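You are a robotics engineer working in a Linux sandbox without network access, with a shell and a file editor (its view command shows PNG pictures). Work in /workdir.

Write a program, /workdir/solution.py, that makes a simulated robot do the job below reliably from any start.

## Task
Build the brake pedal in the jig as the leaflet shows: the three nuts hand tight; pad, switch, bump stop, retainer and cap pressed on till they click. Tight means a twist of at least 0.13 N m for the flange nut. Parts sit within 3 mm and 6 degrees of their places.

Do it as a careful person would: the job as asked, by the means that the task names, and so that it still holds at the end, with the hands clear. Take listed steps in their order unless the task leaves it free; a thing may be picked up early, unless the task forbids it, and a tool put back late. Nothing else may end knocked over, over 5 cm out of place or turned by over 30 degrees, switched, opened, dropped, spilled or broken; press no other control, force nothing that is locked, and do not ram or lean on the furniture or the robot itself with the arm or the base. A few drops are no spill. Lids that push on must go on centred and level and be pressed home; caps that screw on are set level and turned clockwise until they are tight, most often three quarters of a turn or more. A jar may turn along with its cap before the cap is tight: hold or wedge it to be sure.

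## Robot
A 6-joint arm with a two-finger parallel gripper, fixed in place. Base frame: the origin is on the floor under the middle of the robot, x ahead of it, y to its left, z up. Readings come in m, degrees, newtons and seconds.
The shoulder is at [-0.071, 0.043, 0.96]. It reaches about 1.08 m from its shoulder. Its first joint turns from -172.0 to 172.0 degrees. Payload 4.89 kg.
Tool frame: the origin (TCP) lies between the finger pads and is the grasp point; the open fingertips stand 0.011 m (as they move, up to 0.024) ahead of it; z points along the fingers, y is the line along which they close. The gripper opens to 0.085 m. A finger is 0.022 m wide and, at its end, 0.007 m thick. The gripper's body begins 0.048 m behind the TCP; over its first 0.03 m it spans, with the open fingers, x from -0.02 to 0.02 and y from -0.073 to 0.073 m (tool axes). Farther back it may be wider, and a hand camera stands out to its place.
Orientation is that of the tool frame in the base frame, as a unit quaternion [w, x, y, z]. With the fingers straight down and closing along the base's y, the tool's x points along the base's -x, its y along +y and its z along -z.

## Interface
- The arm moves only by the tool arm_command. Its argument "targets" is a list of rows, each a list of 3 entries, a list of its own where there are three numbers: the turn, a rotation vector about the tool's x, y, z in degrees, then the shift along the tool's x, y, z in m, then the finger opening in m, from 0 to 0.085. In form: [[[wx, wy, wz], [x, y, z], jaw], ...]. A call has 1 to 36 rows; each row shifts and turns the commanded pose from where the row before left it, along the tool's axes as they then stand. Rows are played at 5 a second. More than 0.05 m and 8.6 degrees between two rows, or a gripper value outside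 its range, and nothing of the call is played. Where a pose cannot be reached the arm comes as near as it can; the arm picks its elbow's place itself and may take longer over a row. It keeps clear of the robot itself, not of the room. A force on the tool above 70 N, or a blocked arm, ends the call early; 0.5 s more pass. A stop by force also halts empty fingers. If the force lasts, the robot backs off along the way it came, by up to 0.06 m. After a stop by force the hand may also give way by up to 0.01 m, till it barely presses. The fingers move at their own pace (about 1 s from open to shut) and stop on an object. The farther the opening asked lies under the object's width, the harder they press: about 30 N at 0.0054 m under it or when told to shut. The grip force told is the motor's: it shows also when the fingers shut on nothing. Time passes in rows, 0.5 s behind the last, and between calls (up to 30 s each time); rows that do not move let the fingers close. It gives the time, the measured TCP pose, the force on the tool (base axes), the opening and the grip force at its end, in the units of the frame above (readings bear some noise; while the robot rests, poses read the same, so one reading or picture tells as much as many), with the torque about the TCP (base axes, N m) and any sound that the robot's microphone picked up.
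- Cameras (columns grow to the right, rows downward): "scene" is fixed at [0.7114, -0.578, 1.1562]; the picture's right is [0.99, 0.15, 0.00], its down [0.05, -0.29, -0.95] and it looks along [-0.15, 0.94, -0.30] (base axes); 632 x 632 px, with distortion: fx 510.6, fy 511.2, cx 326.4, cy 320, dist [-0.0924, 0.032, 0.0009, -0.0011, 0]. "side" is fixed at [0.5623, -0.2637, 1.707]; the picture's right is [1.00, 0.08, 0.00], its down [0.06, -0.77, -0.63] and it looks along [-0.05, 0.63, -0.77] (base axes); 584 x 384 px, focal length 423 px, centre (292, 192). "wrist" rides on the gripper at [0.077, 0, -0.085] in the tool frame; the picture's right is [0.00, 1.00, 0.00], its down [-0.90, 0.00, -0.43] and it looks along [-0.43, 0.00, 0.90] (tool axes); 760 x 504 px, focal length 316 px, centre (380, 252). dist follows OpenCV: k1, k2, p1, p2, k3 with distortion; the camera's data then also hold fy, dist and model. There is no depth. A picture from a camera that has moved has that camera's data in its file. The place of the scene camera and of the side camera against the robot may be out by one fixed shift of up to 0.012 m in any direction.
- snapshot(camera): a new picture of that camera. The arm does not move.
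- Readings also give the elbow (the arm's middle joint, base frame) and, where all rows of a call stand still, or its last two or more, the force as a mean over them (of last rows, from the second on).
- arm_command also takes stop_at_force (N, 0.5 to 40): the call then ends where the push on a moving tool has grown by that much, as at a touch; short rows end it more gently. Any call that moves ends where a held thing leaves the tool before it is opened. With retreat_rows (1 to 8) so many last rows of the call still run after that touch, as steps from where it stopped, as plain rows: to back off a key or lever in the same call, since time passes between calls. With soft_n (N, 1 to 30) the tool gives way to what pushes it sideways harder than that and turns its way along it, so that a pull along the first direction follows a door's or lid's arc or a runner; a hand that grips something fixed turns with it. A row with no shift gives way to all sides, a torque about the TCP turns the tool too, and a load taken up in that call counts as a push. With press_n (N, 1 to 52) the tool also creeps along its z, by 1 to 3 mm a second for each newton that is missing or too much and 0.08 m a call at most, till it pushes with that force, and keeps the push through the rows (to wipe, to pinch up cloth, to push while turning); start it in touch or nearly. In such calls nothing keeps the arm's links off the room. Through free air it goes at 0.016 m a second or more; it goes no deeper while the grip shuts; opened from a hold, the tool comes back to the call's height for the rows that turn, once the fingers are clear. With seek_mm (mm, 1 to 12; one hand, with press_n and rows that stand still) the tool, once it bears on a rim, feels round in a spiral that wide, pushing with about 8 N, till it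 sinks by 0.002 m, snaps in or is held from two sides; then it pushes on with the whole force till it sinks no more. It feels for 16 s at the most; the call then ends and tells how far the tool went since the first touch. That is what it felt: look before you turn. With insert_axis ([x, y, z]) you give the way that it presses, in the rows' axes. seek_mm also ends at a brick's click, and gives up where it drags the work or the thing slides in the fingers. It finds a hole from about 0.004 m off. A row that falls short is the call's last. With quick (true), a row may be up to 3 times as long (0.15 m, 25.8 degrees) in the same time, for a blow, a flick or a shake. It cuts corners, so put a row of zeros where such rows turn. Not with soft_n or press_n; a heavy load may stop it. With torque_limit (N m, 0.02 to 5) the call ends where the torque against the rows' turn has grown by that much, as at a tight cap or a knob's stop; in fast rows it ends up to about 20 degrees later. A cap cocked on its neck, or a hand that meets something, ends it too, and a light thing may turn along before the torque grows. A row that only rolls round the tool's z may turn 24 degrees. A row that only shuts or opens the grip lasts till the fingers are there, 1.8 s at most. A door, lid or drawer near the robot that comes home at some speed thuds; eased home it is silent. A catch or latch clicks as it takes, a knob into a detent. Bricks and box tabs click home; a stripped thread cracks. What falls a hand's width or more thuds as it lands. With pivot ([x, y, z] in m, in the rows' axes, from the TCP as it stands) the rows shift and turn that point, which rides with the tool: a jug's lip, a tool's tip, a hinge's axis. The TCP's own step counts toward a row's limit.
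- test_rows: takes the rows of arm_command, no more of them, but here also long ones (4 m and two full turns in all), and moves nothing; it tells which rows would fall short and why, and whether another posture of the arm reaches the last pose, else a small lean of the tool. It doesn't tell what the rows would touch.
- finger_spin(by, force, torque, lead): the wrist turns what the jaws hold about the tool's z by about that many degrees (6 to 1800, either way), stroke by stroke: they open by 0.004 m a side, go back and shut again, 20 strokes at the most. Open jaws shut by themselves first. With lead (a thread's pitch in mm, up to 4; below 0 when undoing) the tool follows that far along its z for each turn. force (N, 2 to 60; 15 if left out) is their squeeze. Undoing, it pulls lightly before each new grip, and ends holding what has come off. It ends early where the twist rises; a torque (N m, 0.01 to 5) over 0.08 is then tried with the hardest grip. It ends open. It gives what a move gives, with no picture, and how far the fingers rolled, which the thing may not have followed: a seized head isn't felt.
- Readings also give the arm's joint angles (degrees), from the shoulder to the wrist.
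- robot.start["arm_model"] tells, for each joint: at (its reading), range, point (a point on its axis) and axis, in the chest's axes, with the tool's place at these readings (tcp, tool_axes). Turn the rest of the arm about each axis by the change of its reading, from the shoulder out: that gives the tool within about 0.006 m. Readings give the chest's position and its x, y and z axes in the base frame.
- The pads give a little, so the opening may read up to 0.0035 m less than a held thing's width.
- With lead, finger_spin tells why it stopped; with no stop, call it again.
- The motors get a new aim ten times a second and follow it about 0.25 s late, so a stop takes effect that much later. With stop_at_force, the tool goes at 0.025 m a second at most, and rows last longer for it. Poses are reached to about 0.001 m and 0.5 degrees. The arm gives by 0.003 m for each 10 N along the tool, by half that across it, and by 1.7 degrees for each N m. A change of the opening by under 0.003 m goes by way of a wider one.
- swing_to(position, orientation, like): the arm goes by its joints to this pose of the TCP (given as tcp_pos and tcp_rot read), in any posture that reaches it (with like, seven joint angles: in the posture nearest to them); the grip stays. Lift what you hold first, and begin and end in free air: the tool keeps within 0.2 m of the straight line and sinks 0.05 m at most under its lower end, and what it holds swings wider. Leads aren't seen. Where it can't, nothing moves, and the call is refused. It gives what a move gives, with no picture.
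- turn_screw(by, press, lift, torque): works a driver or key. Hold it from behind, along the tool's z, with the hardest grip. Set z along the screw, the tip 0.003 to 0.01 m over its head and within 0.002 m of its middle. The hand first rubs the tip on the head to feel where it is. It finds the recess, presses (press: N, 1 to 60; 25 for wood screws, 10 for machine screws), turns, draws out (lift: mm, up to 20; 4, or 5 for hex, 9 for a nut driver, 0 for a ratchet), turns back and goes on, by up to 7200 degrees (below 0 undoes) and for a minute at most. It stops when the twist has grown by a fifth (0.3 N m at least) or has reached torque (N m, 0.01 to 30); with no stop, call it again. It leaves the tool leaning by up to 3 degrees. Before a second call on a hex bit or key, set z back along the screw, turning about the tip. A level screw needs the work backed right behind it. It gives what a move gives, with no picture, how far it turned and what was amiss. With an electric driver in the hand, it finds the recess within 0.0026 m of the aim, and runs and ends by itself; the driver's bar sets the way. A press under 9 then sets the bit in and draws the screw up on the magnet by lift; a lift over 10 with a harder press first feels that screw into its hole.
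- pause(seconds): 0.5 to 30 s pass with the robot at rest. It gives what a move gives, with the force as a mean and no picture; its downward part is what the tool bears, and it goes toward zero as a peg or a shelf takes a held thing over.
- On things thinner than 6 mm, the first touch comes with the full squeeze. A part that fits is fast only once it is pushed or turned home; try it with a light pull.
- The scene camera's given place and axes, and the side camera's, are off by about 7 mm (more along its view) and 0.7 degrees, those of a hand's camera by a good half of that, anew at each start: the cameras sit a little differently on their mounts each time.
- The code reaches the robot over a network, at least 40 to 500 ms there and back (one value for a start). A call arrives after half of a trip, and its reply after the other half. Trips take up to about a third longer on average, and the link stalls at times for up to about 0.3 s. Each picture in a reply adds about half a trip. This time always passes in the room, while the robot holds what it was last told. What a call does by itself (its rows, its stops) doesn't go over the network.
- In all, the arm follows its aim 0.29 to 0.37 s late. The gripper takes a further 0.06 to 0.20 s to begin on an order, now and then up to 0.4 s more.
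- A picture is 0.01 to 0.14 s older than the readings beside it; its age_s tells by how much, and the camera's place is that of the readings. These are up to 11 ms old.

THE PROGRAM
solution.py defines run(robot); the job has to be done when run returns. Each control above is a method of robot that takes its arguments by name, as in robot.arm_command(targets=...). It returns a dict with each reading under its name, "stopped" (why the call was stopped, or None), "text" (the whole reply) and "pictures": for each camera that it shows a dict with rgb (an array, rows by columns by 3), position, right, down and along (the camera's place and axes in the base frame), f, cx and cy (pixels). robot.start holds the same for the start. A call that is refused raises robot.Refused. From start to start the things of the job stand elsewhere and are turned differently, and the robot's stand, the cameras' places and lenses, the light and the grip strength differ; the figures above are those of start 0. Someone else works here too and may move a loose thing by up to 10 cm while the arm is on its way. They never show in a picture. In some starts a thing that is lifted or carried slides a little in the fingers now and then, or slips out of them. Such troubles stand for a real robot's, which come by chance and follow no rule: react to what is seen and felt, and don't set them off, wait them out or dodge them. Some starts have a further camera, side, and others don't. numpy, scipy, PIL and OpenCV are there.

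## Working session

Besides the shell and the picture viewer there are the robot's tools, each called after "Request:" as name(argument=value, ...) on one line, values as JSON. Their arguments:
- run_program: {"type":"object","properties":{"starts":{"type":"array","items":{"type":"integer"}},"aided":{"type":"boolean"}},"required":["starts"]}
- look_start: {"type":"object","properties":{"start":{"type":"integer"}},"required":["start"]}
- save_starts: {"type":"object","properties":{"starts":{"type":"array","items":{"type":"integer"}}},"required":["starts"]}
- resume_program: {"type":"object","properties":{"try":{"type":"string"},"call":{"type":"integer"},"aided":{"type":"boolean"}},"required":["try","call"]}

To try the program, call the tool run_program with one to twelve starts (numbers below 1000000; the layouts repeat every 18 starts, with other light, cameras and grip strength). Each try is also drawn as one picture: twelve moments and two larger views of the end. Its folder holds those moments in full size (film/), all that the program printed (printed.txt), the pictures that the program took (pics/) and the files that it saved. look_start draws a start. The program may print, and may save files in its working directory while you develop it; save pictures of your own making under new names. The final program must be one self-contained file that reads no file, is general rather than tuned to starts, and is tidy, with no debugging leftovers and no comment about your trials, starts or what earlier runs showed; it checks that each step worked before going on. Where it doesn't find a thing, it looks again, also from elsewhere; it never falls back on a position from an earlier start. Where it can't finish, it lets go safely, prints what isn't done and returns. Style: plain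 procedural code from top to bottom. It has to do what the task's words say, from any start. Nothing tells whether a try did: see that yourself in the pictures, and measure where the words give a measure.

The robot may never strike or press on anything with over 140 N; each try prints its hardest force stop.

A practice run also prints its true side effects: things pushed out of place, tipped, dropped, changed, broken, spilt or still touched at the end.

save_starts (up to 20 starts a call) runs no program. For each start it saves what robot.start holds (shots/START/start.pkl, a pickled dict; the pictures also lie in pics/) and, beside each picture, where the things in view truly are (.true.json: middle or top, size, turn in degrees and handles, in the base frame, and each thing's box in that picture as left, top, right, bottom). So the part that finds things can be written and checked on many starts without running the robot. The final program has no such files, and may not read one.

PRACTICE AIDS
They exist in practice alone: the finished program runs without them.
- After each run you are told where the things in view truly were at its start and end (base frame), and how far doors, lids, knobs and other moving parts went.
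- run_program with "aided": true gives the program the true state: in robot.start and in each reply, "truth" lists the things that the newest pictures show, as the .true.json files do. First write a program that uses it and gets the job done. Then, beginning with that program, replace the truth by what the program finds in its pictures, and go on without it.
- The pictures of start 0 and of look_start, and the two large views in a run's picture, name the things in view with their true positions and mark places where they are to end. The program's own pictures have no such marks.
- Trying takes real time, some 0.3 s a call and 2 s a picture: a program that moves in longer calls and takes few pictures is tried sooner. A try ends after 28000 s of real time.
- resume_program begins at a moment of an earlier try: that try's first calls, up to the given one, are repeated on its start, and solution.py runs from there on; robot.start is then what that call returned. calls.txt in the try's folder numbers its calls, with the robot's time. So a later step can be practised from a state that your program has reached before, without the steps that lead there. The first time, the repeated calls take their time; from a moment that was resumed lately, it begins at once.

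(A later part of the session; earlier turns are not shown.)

```bash
cd /workdir/dev; cat p0_head.py p1_geom.py p2_models.py p3_vision.py
```

```text
"""Builds the brake pedal in its jig, step by step as the leaflet shows.

Everything is found with the hand camera, by fitting the edges of solid models to its pictures.
Lengths are in mm and angles in degrees; a pose is a 4 x 4 matrix in the robot's base frame.
"""
from types import SimpleNamespace

import cv2
import numpy as np
from scipy import ndimage, optimize
from scipy.spatial.transform import Rotation


# ---------------------------------------------------------------- poses

def pose(x=0.0, y=0.0, z=0.0, yaw=0.0):
    c, s = np.cos(np.radians(yaw)), np.sin(np.radians(yaw))
    return np.array([[c, -s, 0, x], [s, c, 0, y], [0, 0, 1, z], [0, 0, 0, 1.0]])


def twist(six):
    """The pose made of a shift (first three numbers) and a rotation vector (last three)."""
    result = np.eye(4)
    result[:3, :3] = cv2.Rodrigues(np.radians(np.array(six[3:], float)))[0]
    result[:3, 3] = six[:3]
    return result


def untwist(frame):
    return np.r_[frame[:3, 3], Rotation.from_matrix(frame[:3, :3]).as_rotvec(degrees=True)]


def inv(frame):
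    return np.linalg.inv(frame)


def apply(frame, points):
    return np.asarray(points, float) @ frame[:3, :3].T + frame[:3, 3]


def yaw_of(frame):
    return np.degrees(np.arctan2(frame[1, 0], frame[0, 0]))


def tilt_of(frame):
    return np.degrees(np.arccos(np.clip(frame[2, 2], -1, 1)))


def wrap(angle, period=360.0):
    return (angle + period / 2) % period - period / 2


def gap(a, b):
    """The level distance between two poses."""
    return np.hypot(*(a[:2, 3] - b[:2, 3]))


ALONG_X = twist([0, 0, 0, 0, 90, 0])      # lays a solid's axis along x
ALONG_Y = twist([0, 0, 0, -90, 0, 0])     # lays a solid's axis along y
UPRIGHT = twist([0, 0, 0, 90, 0, 0])      # stands an outline up in the x-z plane


# ---------------------------------------------------------------- solids and their edges

GRAIN = 0.2      # cell size of the rasters that tell a solid's inside
SPACING = 1.5    # distance between the points that stand for an edge


def circle(x, y, radius, count=None):
    count = count or int(np.clip(4 * radius, 16, 56))
    angles = (np.arange(count) + 0.5) * 2 * np.pi / count
    return np.c_[x + radius * np.cos(angles), y + radius * np.sin(angles)]


def rectangle(x0, x1, y0, y1, rounding=0.0):
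    if not rounding:
        return np.array([(x0, y0), (x1, y0), (x1, y1), (x0, y1)], float)
    centres = [(x1 - rounding, y1 - rounding), (x0 + rounding, y1 - rounding),
               (x0 + rounding, y0 + rounding), (x1 - rounding, y0 + rounding)]
    angles = np.radians(np.arange(0, 91, 22.5))
    return np.vstack([np.c_[np.cos(angles + k * np.pi / 2), np.sin(angles + k * np.pi / 2)] * rounding + centre
                      for k, centre in enumerate(centres)])


def line_points(a, b, spacing=SPACING):
    """Rows of (point, direction) along a straight edge."""
    a, b = np.asarray(a, float), np.asarray(b, float)
    length = np.linalg.norm(b - a)
    count = max(1, int(length / spacing + 0.37))
    shares = (np.arange(count)[:, None] + 0.5) / count
    return np.hstack([a + shares * (b - a), np.tile((b - a) / length, (count, 1))])


def loop_points(loop, z, spacing=SPACING):
    return np.vstack([line_points([*a, z], [*b, z], spacing) for a, b in zip(loop, np.roll(loop, -1, 0))])


def raster(loops):
    """The inside of an outline with holes, a little shrunk so that no edge hides itself."""
    corner = loops[0].min(0) - 1
    width, height = ((loops[0].max(0) + 1 - corner) / GRAIN).astype(int) + 1
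    cells = np.zeros((height, width), np.uint8)
    cv2.fillPoly(cells, [np.round((loop - corner) / GRAIN * 16).astype(np.int32) for loop in loops], 1, shift=4)
    return corner, cv2.erode(cells, np.ones((3, 3), np.uint8)).astype(bool)


def make_solid(at, profile, edges, loops, low, high):
    return SimpleNamespace(at=at, profile=profile, edges=np.vstack(edges), outline=loops[0], cells=raster(loops),
                           low=low, high=high, centre=apply(at, (low + high) / 2), size=np.linalg.norm(high - low) / 2)


def slab(outline, z0, z1, holes=(), at=np.eye(4), spacing=SPACING):
    """An outline with round holes (x, y, radius), drawn up from z0 to z1."""
    outline = np.asarray(outline, float)
    loops = [outline] + [circle(*hole) for hole in holes]
    edges = [loop_points(loop, z, spacing) for loop in loops for z in (z0, z1)]
    before, after = outline - np.roll(outline, 1, 0), np.roll(outline, -1, 0) - outline
    straight = (before * after).sum(1) / np.linalg.norm(before, axis=1) / np.linalg.norm(after, axis=1)
    edges += [line_points([*p, z0], [*p, z1], spacing) for p in outline[straight < 0.8]]
    return make_solid(at, None, edges, loops, np.r_[outline.min(0), z0], np.r_[outline.max(0), z1])


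def box(x0, x1, y0, y1, z0, z1, **options):
    return slab(rectangle(x0, x1, y0, y1), z0, z1, **options)


def turned(profile, at=np.eye(4)):
    """A solid of revolution about z, from its closed profile of (radius, z) corners."""
    profile = np.asarray(profile, float)
    edges = [loop_points(circle(0, 0, radius), z, 9) for radius, z in profile if radius > 0]
    outer, (z0, z1) = profile[:, 0].max(), (profile[:, 1].min(), profile[:, 1].max())
    solid_axis = np.c_[np.where(profile[:, 0] > 0, profile[:, 0], -1), profile[:, 1]]
    return make_solid(at, profile, edges, [solid_axis], np.array([-outer, -outer, z0]), np.array([outer, outer, z1]))


def tube(inner, outer, z0, z1, at=np.eye(4)):
    return turned([(inner, z0), (outer, z0), (outer, z1), (inner, z1)], at)


def pin(radius, z0, z1, tip_radius, tip_length, at=np.eye(4)):
    return turned([(0, z0), (radius, z0), (radius, z1 - tip_length), (tip_radius, z1), (0, z1)], at)


def outline_points(solid, eye):
    """The lines along which a solid of revolution turns away from the eye (in the solid's frame)."""
    lines = []
    distance, bearing = np.hypot(eye[0], eye[1]), np.arctan2(eye[1], eye[0])
    for (r0, z0), (r1, z1) in zip(solid.profile, np.roll(solid.profile, -1, 0)):
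        if z1 - z0 < 1 or min(r0, r1) <= 0:
            continue
        cosine = (r0 + (r1 - r0) * (eye[2] - z0) / (z1 - z0)) / max(distance, 1e-6)
        if abs(cosine) < 0.95:
            for angle in (bearing + np.arccos(cosine), bearing - np.arccos(cosine)):
                c, s = np.cos(angle), np.sin(angle)
                lines.append(line_points([r0 * c, r0 * s, z0], [r1 * c, r1 * s, z1]))
    return lines


def edge_points(solids, eye):
    """All edge points of a model and their directions, as seen from the eye (in the model's frame)."""
    points, directions = [], []
    for solid in solids:
        rows = [solid.edges]
        if solid.profile is not None:
            rows += outline_points(solid, apply(inv(solid.at), eye))
        rows = np.vstack(rows)
        points.append(apply(solid.at, rows[:, :3]))
        directions.append(rows[:, 3:] @ solid.at[:3, :3].T)
    return np.vstack(points), np.vstack(directions)


def hidden(points, eye, things):
    """Which points lie behind any of the things, each a pair of (solids, pose)."""
    result = np.zeros(len(points), bool)
    steps = (np.arange(20) + 0.5) / 20
    if not len(points):
        return result
    middle = points.mean(0)
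    size, sight = np.linalg.norm(points - middle, axis=1).max(), eye - middle
    for solids, frame in things:
        for solid in solids:
            centre = apply(frame, solid.centre) - middle
            if np.linalg.norm(centre - np.clip(centre @ sight / (sight @ sight), 0, 1) * sight) > size + solid.size:
                continue
            back = inv(frame @ solid.at)
            start = apply(back, points)
            ray = apply(back, eye) - start + 1e-9
            a, b = (solid.low + 0.15 - start) / ray, (solid.high - 0.15 - start) / ray
            enter, leave = np.maximum(np.minimum(a, b).max(1), 0), np.minimum(np.maximum(a, b).min(1), 1)
            k = np.flatnonzero((enter < leave) & ~result)
            if not len(k):
                continue
            shares = enter[k, None] + (leave - enter)[k, None] * steps
            inner = start[k, None] + ray[k, None] * shares[..., None]
            if solid.profile is not None:
                inner = np.dstack([np.hypot(inner[..., 0], inner[..., 1]), inner[..., 2]])
            corner, cells = solid.cells
            index = np.clip(np.round((inner[..., :2] - corner) / GRAIN), 0, np.array(cells.shape[::-1]) - 1).astype(int)
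            result[k] = cells[index[..., 1], index[..., 0]].any(1)
    return result


# ---------------------------------------------------------------- the jig and the parts
# Each model stands on z = 0 and is turned as in the finished pedal, whose x runs along the arm.

PIVOT, LEFT_STUD, RIGHT_STUD = (0, 0), (-40, 39), (88, 39)
PEG, BLADE, ARM_PIN = (37, -23.1), (83.1, -37), (50, 0)
JIG_PINS = [(-37, -35), (27, 41.1)]
RAIL_TOP = 22

JIG = ([box(-68.4, 298.7, -69.1, 83.5, 0, 12, spacing=4), box(213.7, 279, -58, -31.2, 12, 31.8, spacing=2.5)]
       + [box(x - 13.3, x + 13.3, -46.5, 60.4, 12, 21.6, spacing=3) for x in (-36.9, 27.2, 87.2)]
       + [pin(4, RAIL_TOP, 33, 2.6, 4, pose(*at)) for at in JIG_PINS]
       + [pin(7.9, 12, 61.8, 5, 6.5, pose(137, y)) for y in (-21.9, 20.2)]
       + [tube(2.5, 5, 11.5, 12.2, pose(x, y)) for x in (-60, 291) for y in (-59, 74)])

HOUSING = ([slab(rectangle(-55, 105, -52.8, 61.3, 8), 0, 5, [(*at, 4.35) for at in JIG_PINS], spacing=2.5),
            slab([(-54.6, 0), (104.8, 0), (104.8, 59.6), (55.4, 59.6), (55.4, 29), (44.3, 29), (44.3, 59.6),
                  (-54.6, 59.6)], -68, -61.3, at=UPRIGHT, spacing=2.5),
            turned([(0, 5), (5.9, 5), (5.9, 59.7), (4.8, 61), (4.8, 90.1), (4.05, 90.9), (0, 90.9)]),
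            pin(3.8, 5, 21, 2, 2.5, pose(*PEG)),
            slab([(-3, 5), (3, 5), (3, 14.5), (1.3, 19), (-1.3, 19), (-3, 14.5)], -6, 6, at=pose(*BLADE) @ UPRIGHT)]
           + [turned([(0, 5), (4.8, 5), (4.8, 60.7), (4.8, 81.3), (4.05, 82), (0, 82)], pose(*at))
              for at in (LEFT_STUD, RIGHT_STUD)]
           + [tube(3.2, 6.6, 61, 68.3, pose(x, 0, 33.2) @ ALONG_Y) for x in (-37.3, 87)]
           + [slab([(37.5, 5), (61.3, 5), (61.3, 39.8)], -1.4, 1.4, at=pose(x, 0, 0, 90) @ UPRIGHT, spacing=3)
              for x in (-15.6, 70.7)])

ARM_OUTLINE = [(12, -10), (60, -11.7), (120, -10.3), (150, -11.4), (180, -18.7), (210, -29.1), (256, -38.7),
               (256, -24.4), (210, -10.7), (180, 1), (150, 9.4), (120, 11.6), (60, 11.8), (12, 10.3)]
ARM = [tube(9.35, 14.9, 0, 25), slab(ARM_OUTLINE, 8.2, 16.7, spacing=3), pin(4, 16.7, 36.2, 2.4, 2.6, pose(*ARM_PIN)),
       slab([(-44, 0), (-40, 0), (-40, 42), (-41.3, 46), (-42.7, 46), (-44, 42)], 216.3, 277.2,
            at=pose(yaw=90) @ UPRIGHT, spacing=2.5),
       box(233, 256, -40, -34, 8.2, 15)]

ROD = [tube(4.45, 9.8, 0, 9.4), pin(3.95, 9, 100, 3.4, 0.6, pose(z=4.7) @ ALONG_Y),
       slab(circle(0, 0, 5.7, 6), 24.3, 30.3, at=pose(z=4.7) @ ALONG_Y)]

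SPRING = [tube(9.4, 11.5, 0, 14), pin(1.05, 0, 58, 1, 0.2, pose(0, 10.45, 1.05) @ ALONG_X),
          pin(1.05, 0, 60, 1, 0.2, pose(yaw=45) @ pose(10.45, 0, 12.95) @ ALONG_Y)]

COVER = [slab(rectangle(-54.9, 104.9, -19, 59, 8), 0, 5.3, [(*at, 5.5) for at in (PIVOT, LEFT_STUD, RIGHT_STUD)],
              spacing=2.5),
         box(1.4, 46.6, 33.8, 44.7, 5.3, 21)]

PAD = [slab([(-33.8, -7), (33.8, -7), (33.8, 8.5), (24.5, 8.5), (24.5, 0), (-24.5, 0), (-24.5, 8.5), (-33.8, 8.5)],
            0, 45.5),
       box(-33.8, 33.8, -7, 8.5, 45.5, 49.2)]

SWITCH = [box(-10, 10, -13, 13, 0, 29.6), box(-6.4, 6.4, -23, -13, 11, 24.3),
          pin(3.4, 13, 22.9, 2.8, 0.7, pose(z=18.8) @ ALONG_Y)]

LOWER_BUSH = [turned([(6.2, 0), (13, 0), (13, 4), (9, 4), (9, 13.5), (7.8, 16), (6.2, 16)])]
UPPER_BUSH = [turned([(6.2, 0), (7.8, 0), (9, 2.5), (9, 12), (13, 12), (13, 16), (6.2, 16)])]
WASHER = [tube(6.5, 12.9, 0, 2)]
SPACER = [tube(5.4, 8.4, 0, 55)]
SLEEVE = [tube(6.3, 8.95, 0, 14.7)]
BUMP_STOP = [pin(7.95, 0, 27.8, 5.1, 3.2)]
RETAINER = [pin(8.95, 0, 12.6, 7.6, 1.4)]
CAP = [pin(8, 0, 12.5, 5.1, 3.2)]
NUT = [tube(5.2, 10.9, 0, 1.8), slab(circle(0, 0, 9.6, 6), 1.8, 11.8, [(0, 0, 5.3)])]

RACK = [box(-50, 50, -22, 22, 0, 4, spacing=2.5)] + [box(x - 4, x + 4, -22, 22, 4, 12) for x in (-30, 30)]
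LEAFLET = [box(-210, 210, 0, 297, -3, 0, at=twist([0, 0, 5, 60, 0, 0]), spacing=5)]


# ---------------------------------------------------------------- the hand

CAMERA = pose(77, 0, -85) @ twist([0, 0, 0, 0, -25.48, 0]) @ pose(yaw=90)    # in the tool's frame
DOWN = twist([0, 0, 0, 0, 180, 0])                                           # fingers down, closing along y


def tip_reach(jaw):
    """How far the fingertips stand ahead of the TCP: they swing on links."""
    return np.sqrt(57.5 ** 2 - (jaw / 2 - 5.7) ** 2) - 33.3


def hand_blocks(jaw):
    """The hand as blocks (x0, x1, y0, y1, z0, z1) in the tool's frame; the first two are the finger pads."""
    half, tip = jaw / 2, tip_reach(jaw)
    knuckle = half + 25.5
    finger = [(-11, 11, half, half + 7, tip - 37.5, tip),
              (-7.5, 7.5, half + 7, half + 13.5, tip - 38, tip - 3),
              (-13.5, 13.5, half + 1, half + 15, tip - 50, tip - 37.5),
              (-13.5, 13.5, half + 15, knuckle + 6, tip - 58, tip - 43),
              (-19.5, 19.5, min(half, 6), half + 15, -75, tip - 56),
              (-13.5, 13.5, half + 15, knuckle + 16, tip - 70, tip - 56),
              (-13.5, 13.5, half + 15, max(knuckle + 16, 66), -90, tip - 70)]
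    fingers = [(x0, x1, *sorted((side * y0, side * y1)), z0, z1) for x0, x1, y0, y1, z0, z1 in finger for side in (1, -1)]
    body = [(-20, 20, -20, 20, -80, -48), (-38, 38, -42, 42, -150, -70), (-45, 45, -45, 45, -300, -150),
            (40, 102, -16, 16, -125, -74), (-62, -38, -20, 20, -120, -72)]
    return np.array(fingers + body, float)


# ---------------------------------------------------------------- pictures

def picture_pose(picture):
    frame = np.eye(4)
    frame[:3, :3] = Rotation.from_matrix(np.c_[picture["right"], picture["down"], picture["along"]]).as_matrix()
    frame[:3, 3] = np.array(picture["position"]) * 1000
    return frame


def bench_colour(rgb, smooth):
    """The colour of the light grey, smooth ground in the clear part of a picture."""
    colours = rgb[:270][smooth[:270]].astype(float)
    grey = colours[np.ptp(colours, axis=1) <= max(0.22, np.percentile(np.ptp(colours, axis=1) / (colours.max(1) + 1), 30))
                   * (colours.max(1) + 1)]
    return np.median(grey[grey.sum(1) >= 0.6 * np.percentile(grey.sum(1), 75)], 0)


def make_view(picture, tool, mount, jaw):
    """A picture of the hand camera, with what is needed to lay models over it."""
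    image = cv2.GaussianBlur(np.sqrt(picture["rgb"].astype(np.float32) * 255), (0, 0), 0.6)
    dx, dy = (cv2.Sobel(image, cv2.CV_32F, *order) / 8 for order in ((1, 0), (0, 1)))
    strength = np.sqrt((dx * dx + dy * dy).mean(2))
    grain = max(1.0, 1.5 * float(np.percentile(strength, 35)))
    # Edge directions as doubled angles, so that clutter cancels out; all clear edges count alike.
    field = np.dstack([(dx * dx - dy * dy).mean(2), (2 * dx * dy).mean(2)])
    field /= (strength ** 2 + (3 * grain) ** 2)[..., None]
    return SimpleNamespace(rgb=picture["rgb"], image=image, strength=strength, grain=grain, field=field, tool=tool,
                           camera=tool @ mount, jaw=jaw, f=picture["f"], centre=np.array([picture["cx"], picture["cy"]]),
                           bench=bench_colour(picture["rgb"], strength < 2 * grain))


def project(view, points):
    local = apply(inv(view.camera), points)
    return local[..., :2] / np.maximum(local[..., 2:], 1) * view.f + view.centre


def ground(view, pixels, z):
    """Where the rays through these pixels meet the level z."""
    pixels = np.asarray(pixels, float)
    rays = np.concatenate([(pixels - view.centre) / view.f, np.ones_like(pixels[..., :1])], -1) @ view.camera[:3, :3].T
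    return view.camera[:3, 3] + rays * (z - view.camera[2, 3]) / np.minimum(rays[..., 2:], -1e-3)


def in_sight(view, points):
    """Which points lie inside the picture and are not behind the hand."""
    pixels = project(view, points)
    inside = ((pixels > 3) & (pixels < np.array(view.rgb.shape[1::-1]) - 4)).all(1)
    start, eye = apply(inv(view.tool), points).T[:, None], (inv(view.tool) @ view.camera)[:3, 3, None, None]
    blocks = hand_blocks(view.jaw)[:-2].T[..., None]
    margins = np.where(np.arange(blocks.shape[1]) < 2, 0.5, 2.0)[:, None]
    a, b = (blocks[0::2] - margins - start) / (eye - start), (blocks[1::2] + margins - start) / (eye - start)
    return inside & (np.maximum(np.minimum(a, b).max(0), 0) >= np.minimum(np.maximum(a, b).min(0), 1)).all(0)


def sample(image, pixels):
    pixels = np.asarray(pixels, np.float32)
    return cv2.remap(image, pixels[..., 0], pixels[..., 1], cv2.INTER_LINEAR)


def silhouette(view, things):
    """The part of the picture that these things cover, each a pair of (solids, pose)."""
    mask = np.zeros(view.rgb.shape[:2], np.uint8)
    for solids, frame in things:
        for solid in solids:
            points = apply(frame @ solid.at, solid.edges[:, :3])
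            points = points[apply(inv(view.camera), points)[:, 2] > 10]
            if len(points):
                cv2.fillConvexPoly(mask, cv2.convexHull(np.round(project(view, points)).astype(np.int32)), 1)
    return mask


def seen_edges(view, solids, frame, others=()):
    """The model's edge points that this view shows: in space, in the picture, and their normals there."""
    eye = view.camera[:3, 3]
    points, directions = edge_points(solids, apply(inv(frame), eye))
    points, directions = apply(frame, points), directions @ frame[:3, :3].T
    rays = (points - eye) / np.linalg.norm(points - eye, axis=1, keepdims=True)
    keep = (np.abs((rays * directions).sum(1)) < 0.97) & in_sight(view, points)
    keep[keep] = ~hidden(points[keep], eye, [(solids, frame), *others])
    points, directions = points[keep], directions[keep]
    pixels = project(view, points)
    normals = (project(view, points + 0.1 * directions) - pixels)[:, ::-1] * [1, -1]
    return points, pixels, normals / np.linalg.norm(normals, axis=1, keepdims=True)


def edges_across(view, pixels, normals, width):
    """The picture's edges along each normal: how far off they are, and a weight for each."""
    steps = np.arange(-width - 1, width + 1.01, 0.5)
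    line = pixels[:, None] + normals[:, None] * steps[:, None]
    beside = (normals[:, ::-1] * [1, -1])[:, None]
    profile = sum(sample(view.image, line + k * beside) for k in (-1, 0, 1)) / 3
    slope = np.sqrt(((profile[:, 2:] - profile[:, :-2]) ** 2).mean(2))
    slope = ndimage.convolve1d(slope, [0.25, 0.5, 0.25], axis=1)
    left, middle, right = slope[:, :-2], slope[:, 1:-1], slope[:, 2:]
    offsets = steps[2:-2] + np.clip(0.25 * (left - right) / np.minimum(left - 2 * middle + right, -1e-6), -0.5, 0.5)
    weights = np.clip((middle - 1.5 * view.grain) / (7 * view.grain), 0, 1) * (1 + middle / 60)
    return offsets, np.where((middle >= left) & (middle > right), weights, 0)


def edge_motion(view, points, normals, about):
    """How far each edge point moves along its normal in the picture for each of the six moves of a frame."""
    local = apply(inv(view.camera), points)
    pull = np.c_[normals, -(normals * local[:, :2]).sum(1) / local[:, 2]] * view.f / local[:, 2:]
    pull = pull @ view.camera[:3, :3].T @ about[:3, :3]
    return np.hstack([pull, np.radians(np.cross(apply(inv(about), points), pull))])


def best_step(motion, offsets, weights, stiffness, drawn_to, blur):
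    """The change of the unknowns that brings the model's edges onto those of the picture."""
    step = np.zeros(motion.shape[1])
    for _ in range(6):
        match = weights * np.exp(-0.5 * ((offsets - (motion @ step)[:, None]) / blur) ** 2)
        match /= match.sum(1, keepdims=True) + 0.3
        normal = motion.T @ (motion * match.sum(1)[:, None]) + np.diag(stiffness)
        step = np.linalg.solve(normal, motion.T @ (match * offsets).sum(1) + stiffness * drawn_to)
    return step


def agreement(views, solids, frame, others=()):
    """How well the model's edges lie on edges of the pictures (0 to 1), and how many of them show."""
    scores = [np.zeros(0)]
    for view in views:
        _, pixels, normals = seen_edges(view, solids, frame, others)
        if len(pixels):
            offsets, weights = edges_across(view, pixels, normals, 2)
            field = sample(view.field, pixels[None])[0]
            aligned = field[:, 0] * (normals[:, 0] ** 2 - normals[:, 1] ** 2) + 2 * field[:, 1] * normals.prod(1)
            aligned = np.clip(aligned / (np.linalg.norm(field, axis=1) + 1e-3), 0, 1)
            scores.append((np.minimum(2 * weights, 1) * np.exp(-0.5 * (offsets / 0.9) ** 2)).max(1) * aligned)
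    scores = np.concatenate(scores)
    return float(scores.sum() / max(len(scores), 25)), len(scores)


def fit(views, solids, frame, spread, others=(), about=None, blurs=(2.5, 1.5, 1.0, 0.7)):
    """Moves a model onto the pictures' edges. spread tells how far it may be off in each move of `about`."""
    about = pose(*frame[:3, 3]) if about is None else about
    stiffness = 4 / np.maximum(np.array(spread, float), 1e-3) ** 2
    moved = np.zeros(6)
    result = frame
    for blur in blurs:
        rows = []
        for view in views:
            points, pixels, normals = seen_edges(view, solids, result, others)
            if len(points):
                rows.append((edge_motion(view, points, normals, about @ twist(moved)),
                             *edges_across(view, pixels, normals, round(2 + 2.5 * blur))))
        if not rows:
            break
        step = best_step(*map(np.vstack, zip(*rows)), stiffness, -moved, blur)
        moved = untwist(twist(moved) @ twist(step))
        result = about @ twist(moved) @ inv(about) @ frame
    return result


def scan(view, solids, frame, radius, yaws=(0,), others=(), about=(0, 0, 0)):
    """Slides the model level within the radius, at each of these turns about a point of it, to where it fits best."""
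    centre = apply(frame, about)
    pixel = np.linalg.norm(centre - view.camera[:3, 3]) / view.f
    step = max(1.5 * pixel, radius / 20)
    field = cv2.GaussianBlur(view.field, (0, 0), 0.6 * step / pixel)
    shifts = np.mgrid[-20:21, -20:21].reshape(2, -1).T * step
    shifts = shifts[np.hypot(*shifts.T) <= radius]
    lens = np.array([[view.f, 0, 0], [0, view.f, 0], [*view.centre, 1]])
    slides = (shifts @ view.camera[:2, :3] @ lens).T.astype(np.float32)[..., None]
    best, best_score = frame, -1.0
    for yaw in yaws:
        trial = pose(*centre, yaw) @ pose(*-centre) @ frame
        points, pixels, normals = seen_edges(view, solids, trial, others)
        if len(points) < 10:
            continue
        thinned = slice(None, None, len(points) // 200 + 1)
        points, normals = points[thinned], normals[thinned]
        u, v, w = (apply(inv(view.camera), points) @ lens).T.astype(np.float32)[:, None] + slides
        found = cv2.remap(field, u / w, v / w, cv2.INTER_LINEAR)
        wanted = np.c_[normals[:, 0] ** 2 - normals[:, 1] ** 2, 2 * normals.prod(1)].astype(np.float32)
        scores = found.reshape(len(shifts), -1) @ wanted.ravel() / (len(points) + 10)
        if scores.max() > best_score:
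            best, best_score = pose(*shifts[scores.argmax()]) @ trial, float(scores.max())
    return best
```

```bash
cd /workdir/dev; cat p4_motion.py p5_find.py p6_parts.py
```

```text
# ---------------------------------------------------------------- moving the arm

SHOULDER = np.array([60.0, 0.0, 960.0])    # where the arm's first two axes meet
OPEN = 85.0


class Trouble(Exception):
    """A step did not go as it should."""


def arm_posture(tool):
    """For a tool pose: the first joint's angle, the wrist's roll, the arm's stretch and the wrist's three joints."""
    centre = tool[:3, 3] - 242 * tool[:3, 2]
    x, y, _ = centre - SHOULDER
    swing = np.arctan2(y, x) - np.arcsin(134 / max(np.hypot(x, y), 135))
    side = np.array([-np.sin(swing), np.cos(swing), 0])
    link = np.cross(tool[:3, 2], side)
    link /= np.linalg.norm(link)
    joints = np.array([centre, centre - 100 * link, centre - 100 * link - 134 * side])
    roll = np.degrees(np.arctan2(link @ tool[:3, 1], -link @ tool[:3, 0]))
    return np.degrees(swing), roll, np.linalg.norm(joints[2] - SHOULDER), joints


def reachable(tool):
    _, roll, stretch, _ = arm_posture(tool)
    return abs(roll) < 168 and 200 < stretch < 805


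def outward(point):
    """The level direction from the arm's foot to a point."""
    return np.r_[point[:2] - SHOULDER[:2], 0] / np.hypot(*(point[:2] - SHOULDER[:2]))


def turned_about(point, turn):
    return pose(*point) @ twist([0, 0, 0, *turn]) @ pose(*-np.asarray(point))


def leaned_into_reach(tool, point):
    """The tool pose, leaned outward about the point as far as the arm needs."""
    for lean in range(0, 60, 3):
        leaned = turned_about(point, lean * np.cross(outward(point), [0, 0, 1])) @ tool
        if arm_posture(leaned)[2] < 795:
            break
    return leaned


def to_polar(tool):
    """A tool pose as radius, bearing, height, lean (two numbers) and a yaw that never crosses the wrist's stop."""
    x, y, _ = tool[:3, 3] - SHOULDER
    axis = np.cross((tool @ DOWN)[2, :3], [0, 0, 1])
    lean = axis / max(np.linalg.norm(axis), 1e-9) * tilt_of(tool @ DOWN)
    swing, roll, _, _ = arm_posture(tool)
    yaw = yaw_of(tool @ DOWN @ twist([0, 0, 0, *-lean]))
    return np.array([np.hypot(x, y), np.arctan2(y, x), tool[2, 3], *lean[:2], swing - roll + wrap(yaw - swing + roll)])


def from_polar(polar):
    radius, bearing, z, lean_x, lean_y, yaw = polar
    x, y = SHOULDER[:2] + radius * np.array([np.cos(bearing), np.sin(bearing)])
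    return pose(x, y, z, yaw) @ twist([0, 0, 0, lean_x, lean_y, 0]) @ DOWN


def path(start, goal, step=45.0):
    """Tool poses from start to goal, each one row from the last, setting off and arriving gently."""
    a, b = to_polar(start), to_polar(goal)
    change = b - a
    length = np.linalg.norm([change[0], change[1] * max(a[0], b[0]), change[2]])
    count = int(np.ceil(max(length / step, (np.hypot(*change[3:5]) + abs(change[5])) / min(8.0, step / 4), 1)))
    speeds = np.ones(count) if count < 3 else np.r_[0.3, 0.7, np.ones(count - 1), 0.7, 0.3]
    return [from_polar(a + change * share) for share in np.cumsum(speeds) / speeds.sum()]


def take_reading(rig, reply):
    w, x, y, z = reply["tcp_rot"]
    rig.tool = np.eye(4)
    rig.tool[:3, :3] = Rotation.from_quat([x, y, z, w]).as_matrix()
    rig.tool[:3, 3] = np.array(reply["tcp_pos"]) * 1000
    rig.width = reply["grip_width"] * 1000
    rig.force = np.array(reply["wrist_force"])
    rig.reply = reply
    return reply


def play(rig, frames, **options):
    """Moves the tool through these poses; gives the reason if that was cut short."""
    steps = [untwist(inv(a) @ b) for a, b in zip([rig.tool, *frames], frames)]
    rows = [[step[3:].tolist(), (step[:3] / 1000).tolist(), rig.jaw / 1000] for step in steps]
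    for first in range(0, len(rows), 36):
        stopped = take_reading(rig, rig.robot.arm_command(targets=rows[first:first + 36], **options))["stopped"]
        if stopped:
            return stopped
    return None


def move(rig, *goals, step=45.0):
    """A free move through the goals, which nothing should stop."""
    frames = []
    for goal in goals:
        frames += path(frames[-1] if frames else rig.tool, goal, step)
    stopped = play(rig, frames)
    if stopped:
        raise Trouble(f"a free move was stopped: {stopped}")


def settle(rig, goal, within=0.4):
    """Works the tool onto the goal as closely as the arm allows."""
    for _ in range(4):
        off = untwist(inv(rig.tool) @ goal)
        if np.linalg.norm(off[:3]) < within and np.linalg.norm(off[3:]) < within:
            break
        move(rig, goal)


def set_jaw(rig, opening):
    rig.jaw = float(np.clip(opening, 0, OPEN))
    play(rig, [rig.tool])


def look(rig):
    """A new view of the hand camera."""
    picture = rig.robot.snapshot(camera="wrist")["pictures"]["wrist"]
    return make_view(picture, pose(*rig.bias) @ picture_pose(picture) @ inv(CAMERA), rig.mount, rig.width)


def looking_at(point, yaw, distance, lean=(0, 0)):
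    """The tool pose in which the camera has the point in the clear part of its picture."""
    tool = twist([*point, *lean, 0]) @ pose(yaw=yaw) @ DOWN @ pose(0.15 * distance - 77, 0, 85 - distance)
    return leaned_into_reach(tool, np.asarray(point, float))


def make_rig(robot):
    """The record of the robot's state and of all that it knows about the bench."""
    rig = SimpleNamespace(robot=robot, mount=CAMERA, jaw=OPEN, parts=[], carried=None, held=None, sounds=[])
    take_reading(rig, robot.start)
    rig.bias = (rig.tool - picture_pose(robot.start["pictures"]["wrist"]) @ inv(CAMERA))[:3, 3]
    return rig


# ---------------------------------------------------------------- finding the jig

BENCH = 740.0    # about where the bench top is; the views of the jig tell it exactly
LEVEL = (20, 20, 0.01, 0.01, 0.01, 10)    # how a thing that stands on the bench may be off


def blobs(mask, smallest, largest=np.inf):
    """The pixels of each patch of a mask, largest patch first."""
    count, labels, stats, _ = cv2.connectedComponentsWithStats(mask.astype(np.uint8))
    order = [k for k in 1 + np.argsort(-stats[1:, 4]) if smallest <= stats[k, 4] <= largest]
    return [np.argwhere(labels == k)[:, ::-1] for k in order]


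def jig_in(view):
    """The jig's pose in a view from high up, found by its blue posts, and how well it fits."""
    red, green, blue = np.moveaxis(view.rgb.astype(float), 2, 0)
    patches = blobs(0.75 * blue > np.maximum(red, green) + 5, 25, 2500)
    places = [ground(view, pixels.mean(0), BENCH + 37) for pixels in patches]
    best, best_score = None, 0.0
    for x, y, _ in [place for place in places if np.hypot(*place[:2]) < 1050][:6]:
        frame = scan(view, JIG, pose(x - 137, y, BENCH), 36, range(0, 360, 5), about=(137, 0, 0))
        frame = fit([view], JIG, frame, (20, 20, 10, 0.01, 0.01, 10))
        score, count = agreement([view], JIG, frame)
        if count > 200 and score > best_score:
            best, best_score = frame, score
    return best, best_score


def find_jig(rig):
    """Looks round from high up till the jig shows, then from right above it."""
    first = np.degrees(to_polar(rig.tool)[1])
    for radius in (600, 480, 700):
        for bearing in sorted(np.clip(first + np.array([0, -35, 35, -70, 70, -105, 105]), -120, 140),
                              key=lambda angle: abs(angle - first)):
            move(rig, from_polar([radius, np.radians(bearing), 1200, 0, 0, bearing]))
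            jig, score = jig_in(look(rig))
            if score > 0.25:
                move(rig, looking_at(apply(jig, [115, 60, 0]), yaw_of(jig) + 90, 520))
                view = look(rig)
                jig, score = jig_in(view)
                if score > 0.35:
                    return jig, view
    raise Trouble("the jig was not found")


def calibrate(rig):
    """Views the jig from several sides and feels its height, to learn its pose and how the camera sits on the hand."""
    views, targets, start = [], [], rig.jig

    def solve(height, doubt):
        def misfit(unknowns):
            errors = [(unknowns - np.eye(10)[2] * (height - start[2, 3])) / [20, 20, doubt, 5, 5, 5, 5, 0.7, 0.7, 0.7]]
            rig.jig, rig.mount = start @ pose(*unknowns[:4]), CAMERA @ twist(unknowns[4:])
            for each, (model_points, found) in zip(views, targets):
                each.camera = each.tool @ rig.mount
                errors.append((project(each, apply(rig.jig, model_points)) - found).ravel())
            return np.concatenate(errors)
        misfit(optimize.least_squares(misfit, np.zeros(10)).x)

    stations = [(60, 90, 260, (0, 0)), (150, 0, 215, (0, -20)), (170, -90, 225, (22, 0)), (50, 180, 215, (0, 20)),
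                (30, 90, 195, (0, 0))]
    for x, yaw, distance, lean in stations:
        move(rig, looking_at(apply(rig.jig, [x, 0, 15]), yaw_of(rig.jig) + yaw, distance, rig.jig[:2, :2] @ lean))
        view = look(rig)
        seen = scan(view, JIG, rig.jig, 16, (-2, -1, 0, 1, 2))
        seen = fit([view], JIG, seen, (10, 10, 10, 2, 2, 2), blurs=(3.5, 2.5, 1.5, 1.0, 0.7, 0.7))
        if agreement([view], JIG, seen)[0] > 0.3:
            points, pixels, _ = seen_edges(view, JIG, seen)
            views.append(view)
            targets.append((apply(inv(seen), points[::8]), pixels[::8]))
            solve(start[2, 3], 20)
    if len(views) < 4:
        raise Trouble("the jig was not seen well enough")
    solve(feel_bench(rig), 0.1)
    return views


# ---------------------------------------------------------------- finding the parts

def kind(solids, count, size, colour, period=0, middle=(0, 0)):
    """size: the least and greatest length of its footprint; period: the turn that repeats it (0 if it is round)."""
    points = np.vstack([apply(solid.at, solid.edges[:, :3]) for solid in solids])
    return SimpleNamespace(solids=solids, count=count, size=size, colour=np.array(colour, float), period=period,
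                           middle=np.array([*middle, 0.0]), points=points, height=points[:, 2].max())


# Colours are given against the bench's: the log of brightness, of red over green and of blue over green.
KINDS = {
    "housing": kind(HOUSING, 1, (130, 420), (-1.05, 0, 0.06), 360, (25, 8)),
    "cover": kind(COVER, 1, (130, 420), (-0.95, 0, 0.06), 360, (25, 20)),
    "arm": kind(ARM, 1, (70, 420), (-0.5, 0.03, -0.03), 360, (131, -18)),
    "rack": kind(RACK, 1, (40, 200), (0.15, 0, 0.02), 180),
    "rod": kind(ROD, 1, (60, 200), (-0.2, 0, 0.03), 360, (0, 45)),
    "pad": kind(PAD, 1, (50, 200), (-1.4, 0, 0), 360),
    "switch": kind(SWITCH, 1, (20, 100), (0, 0, 0.04), 360),
    "spring": kind(SPRING, 1, (14, 120), (-0.15, 0, 0.03), 360),
    "spacer": kind(SPACER, 2, (10, 110), (-0.45, 0.15, -0.36)),
    "bump stop": kind(BUMP_STOP, 1, (10, 90), (-0.8, 1.0, -0.07)),
    "retainer": kind(RETAINER, 1, (10, 90), (-0.27, 0.17, -1.0)),
    "sleeve": kind(SLEEVE, 1, (10, 90), (-0.8, -0.55, 0)),
    "cap": kind(CAP, 1, (10, 90), (-0.6, -0.78, -0.5)),
    "lower bush": kind(LOWER_BUSH, 1, (14, 80), (0, 0, -0.05)),
    "upper bush": kind(UPPER_BUSH, 1, (14, 80), (0.28, 0, 0)),
    "nut": kind(NUT, 3, (12, 80), (-0.18, 0, 0.04), 60),
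    "washer": kind(WASHER, 2, (14, 80), (0, 0, 0.03)),
}
CELL = 2.0    # of the map of footprints


def tone(colours, bench):
    """Colours against the bench's, as in KINDS."""
    logs = np.log((colours + 4.0) / (bench + 4.0))
    return np.stack([logs.mean(-1), logs[..., 0] - logs[..., 1], logs[..., 2] - logs[..., 1]], -1)


def not_bench(view):
    """The part of a picture that does not look like bare bench."""
    tones = tone(cv2.GaussianBlur(view.rgb, (0, 0), 1).astype(np.float32), view.bench.astype(np.float32))
    busy = (view.strength > 4 * view.grain) | (tones[..., 0] < -0.6) | (np.abs(tones[..., 1:]).max(2) > 0.16)
    busy = cv2.morphologyEx(busy.astype(np.uint8), cv2.MORPH_CLOSE, np.ones((7, 7), np.uint8))
    _, labels, stats, _ = cv2.connectedComponentsWithStats(1 - busy, connectivity=4)
    return (busy | (stats[:, 4] < 1200)[labels]).astype(np.uint8)


def footprints(rig, views, known):
    """Where something stands on the bench in most of the views: a list of point sets. Known things are left out."""
    x, y = np.meshgrid(np.arange(-500, 800, CELL), np.arange(-260, 340, CELL))
    grid = apply(rig.jig, np.dstack([x, y, np.full_like(x, 3)]))
    seen, votes = np.zeros(x.shape), np.zeros(x.shape)
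    for view in views:
        pixels = project(view, grid)
        rays = grid - view.camera[:3, 3]
        shows = np.hypot(rays[..., 0], rays[..., 1]) < -1.25 * rays[..., 2]
        shows &= sample(cv2.dilate(silhouette(view, known), np.ones((7, 7), np.uint8)), pixels) == 0
        shows[shows] = in_sight(view, grid[shows])
        seen += shows
        votes += shows * sample(not_bench(view), pixels)
    busy = (seen > 1) & (votes > 0.6 * seen)
    bench = np.zeros(x.shape, np.uint8)
    for cells in blobs(cv2.erode(((seen > 1) & (votes == 0)).astype(np.uint8), np.ones((3, 3), np.uint8)), 1500):
        if np.abs(x[0, cells[:, 0]] - 115).min() < 560:
            bench[cells[:, 1], cells[:, 0]] = 1
    if bench.any():
        cv2.fillConvexPoly(bench, cv2.convexHull(cv2.findNonZero(bench)), 1)
    standing = cv2.morphologyEx(bench * busy, cv2.MORPH_OPEN, np.ones((3, 3), np.uint8))
    return [grid[cells[:, 1], cells[:, 0]] for cells in blobs(standing, 14)]


def views_of(views, points, most=4):
    """Those views that show most of the points, and the steepest of these first."""
    def worth(view):
        ray = points.mean(0) - view.camera[:3, 3]
        return in_sight(view, points).mean() ** 3 * -ray[2] / (ray @ ray)
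    worths = np.array([worth(view) for view in views])
    return [views[k] for k in np.argsort(-worths)[:most] if worths[k] > 0.15 * worths.max()]


def colour_of(views, solids, frame):
    """The tone of the picture inside a model's outline."""
    tones = [np.zeros((0, 3))]
    for view in views:
        rows, columns = np.nonzero(cv2.erode(silhouette(view, [(solids, frame)]), np.ones((2, 2), np.uint8)))
        shows = in_sight(view, ground(view, np.c_[columns, rows], frame[2, 3] + 5))
        tones.append(tone(view.rgb[rows[shows], columns[shows]], view.bench))
    tones = np.vstack(tones)
    return np.median(tones, 0) if len(tones) else np.full(3, 9.0)


def colour_match(name, colour):
    wanted = KINDS[name].colour
    off = (colour - wanted) / (np.array([0.35, 0.1, 0.1]) + 0.4 * np.abs(wanted))
    return np.exp(-0.125 * off @ off)


def likeness(views, name, frame, others):
    """How well a part at this pose explains the views, by its edges and its colour (0 to 1)."""
    solids = KINDS[name].solids
    score, shown = agreement(views, solids, frame, others)
    share = shown / max(sum(len(seen_edges(view, solids, frame)[0]) for view in views), 1)
    return score * min(1, 1.6 * share) * colour_match(name, colour_of(views, solids, frame))


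def match(views, name, centre, radius, others):
    """The pose near the centre at which a part of this kind, standing upright, fits the views best, and how well."""
    sort = KINDS[name]
    span = np.linalg.norm(sort.points - sort.middle, axis=1).max()
    turn = np.clip(250 / span, 4, 15)
    best, best_score = None, -1.0
    for view in views[:2]:
        frame = scan(view, sort.solids, pose(*centre - sort.middle), radius, np.arange(0, sort.period or 1, turn),
                     about=sort.middle)
        if sort.period:
            frame = scan(view, sort.solids, frame, 3 + radius / 10, np.arange(-3, 4) * turn / 4, about=sort.middle)
        frame = fit(views, sort.solids, frame, LEVEL, others, about=frame @ pose(*sort.middle))
        score = likeness(views, name, frame, others)
        if score > best_score:
            best, best_score = frame, score
        if not 0.2 < score < 0.55:
            break
    return best, best_score


def things(rig, but=None):
    """All that is known to stand on the bench or in the jig, as pairs of (solids, pose)."""
    known = [(KINDS[part.name].solids, part.frame) for part in rig.parts if part is not but and part.frame is not None]
    return [(JIG, rig.jig), (LEAFLET, rig.leaflet), *known]


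def identify(rig, views, parts):
    """Gives those of the parts a pose that the views show standing on the bench."""
    known = things(rig)
    offers = []
    for points in footprints(rig, views, known):
        (x, y), radius = cv2.minEnclosingCircle(points[:, :2].astype(np.float32))
        points = points[::len(points) // 60 + 1] + [0, 0, 3]
        best = views_of(views, points)
        colour = np.median(np.vstack([tone(sample(view.rgb, project(view, points)[None])[0], view.bench)
                                      for view in best]), 0)
        for name in {part.name for part in parts}:
            smallest, largest = KINDS[name].size
            if len(best) > 1 and smallest <= 2 * radius <= largest and colour_match(name, colour) > 0.5:
                reach = {"rack": 45, "spring": radius, "arm": max(40, 160 - radius)}.get(name, max(10, 0.6 * radius))
                offers.append((*match(best, name, np.array([x, y, rig.jig[2, 3]]), reach, known), name))
    taken = []
    for frame, score, name in sorted(offers, key=lambda offer: (offer[2] != "rack", -offer[1])):
        waiting = [part for part in parts if part.name == name and part.frame is None]
        outline = cv2.convexHull(apply(frame, KINDS[name].points)[:, :2].astype(np.float32))
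        centre = apply(frame, KINDS[name].middle)[:2]
        free = all(cv2.pointPolygonTest(other, centre, False) < 0 and np.hypot(*centre - at) > 12 for other, at in taken)
        if score > 0.3 and waiting and free:
            waiting[0].frame, waiting[0].score = frame, score
            taken.append((outline if name not in ("arm", "spring") else outline[:1], centre))
```

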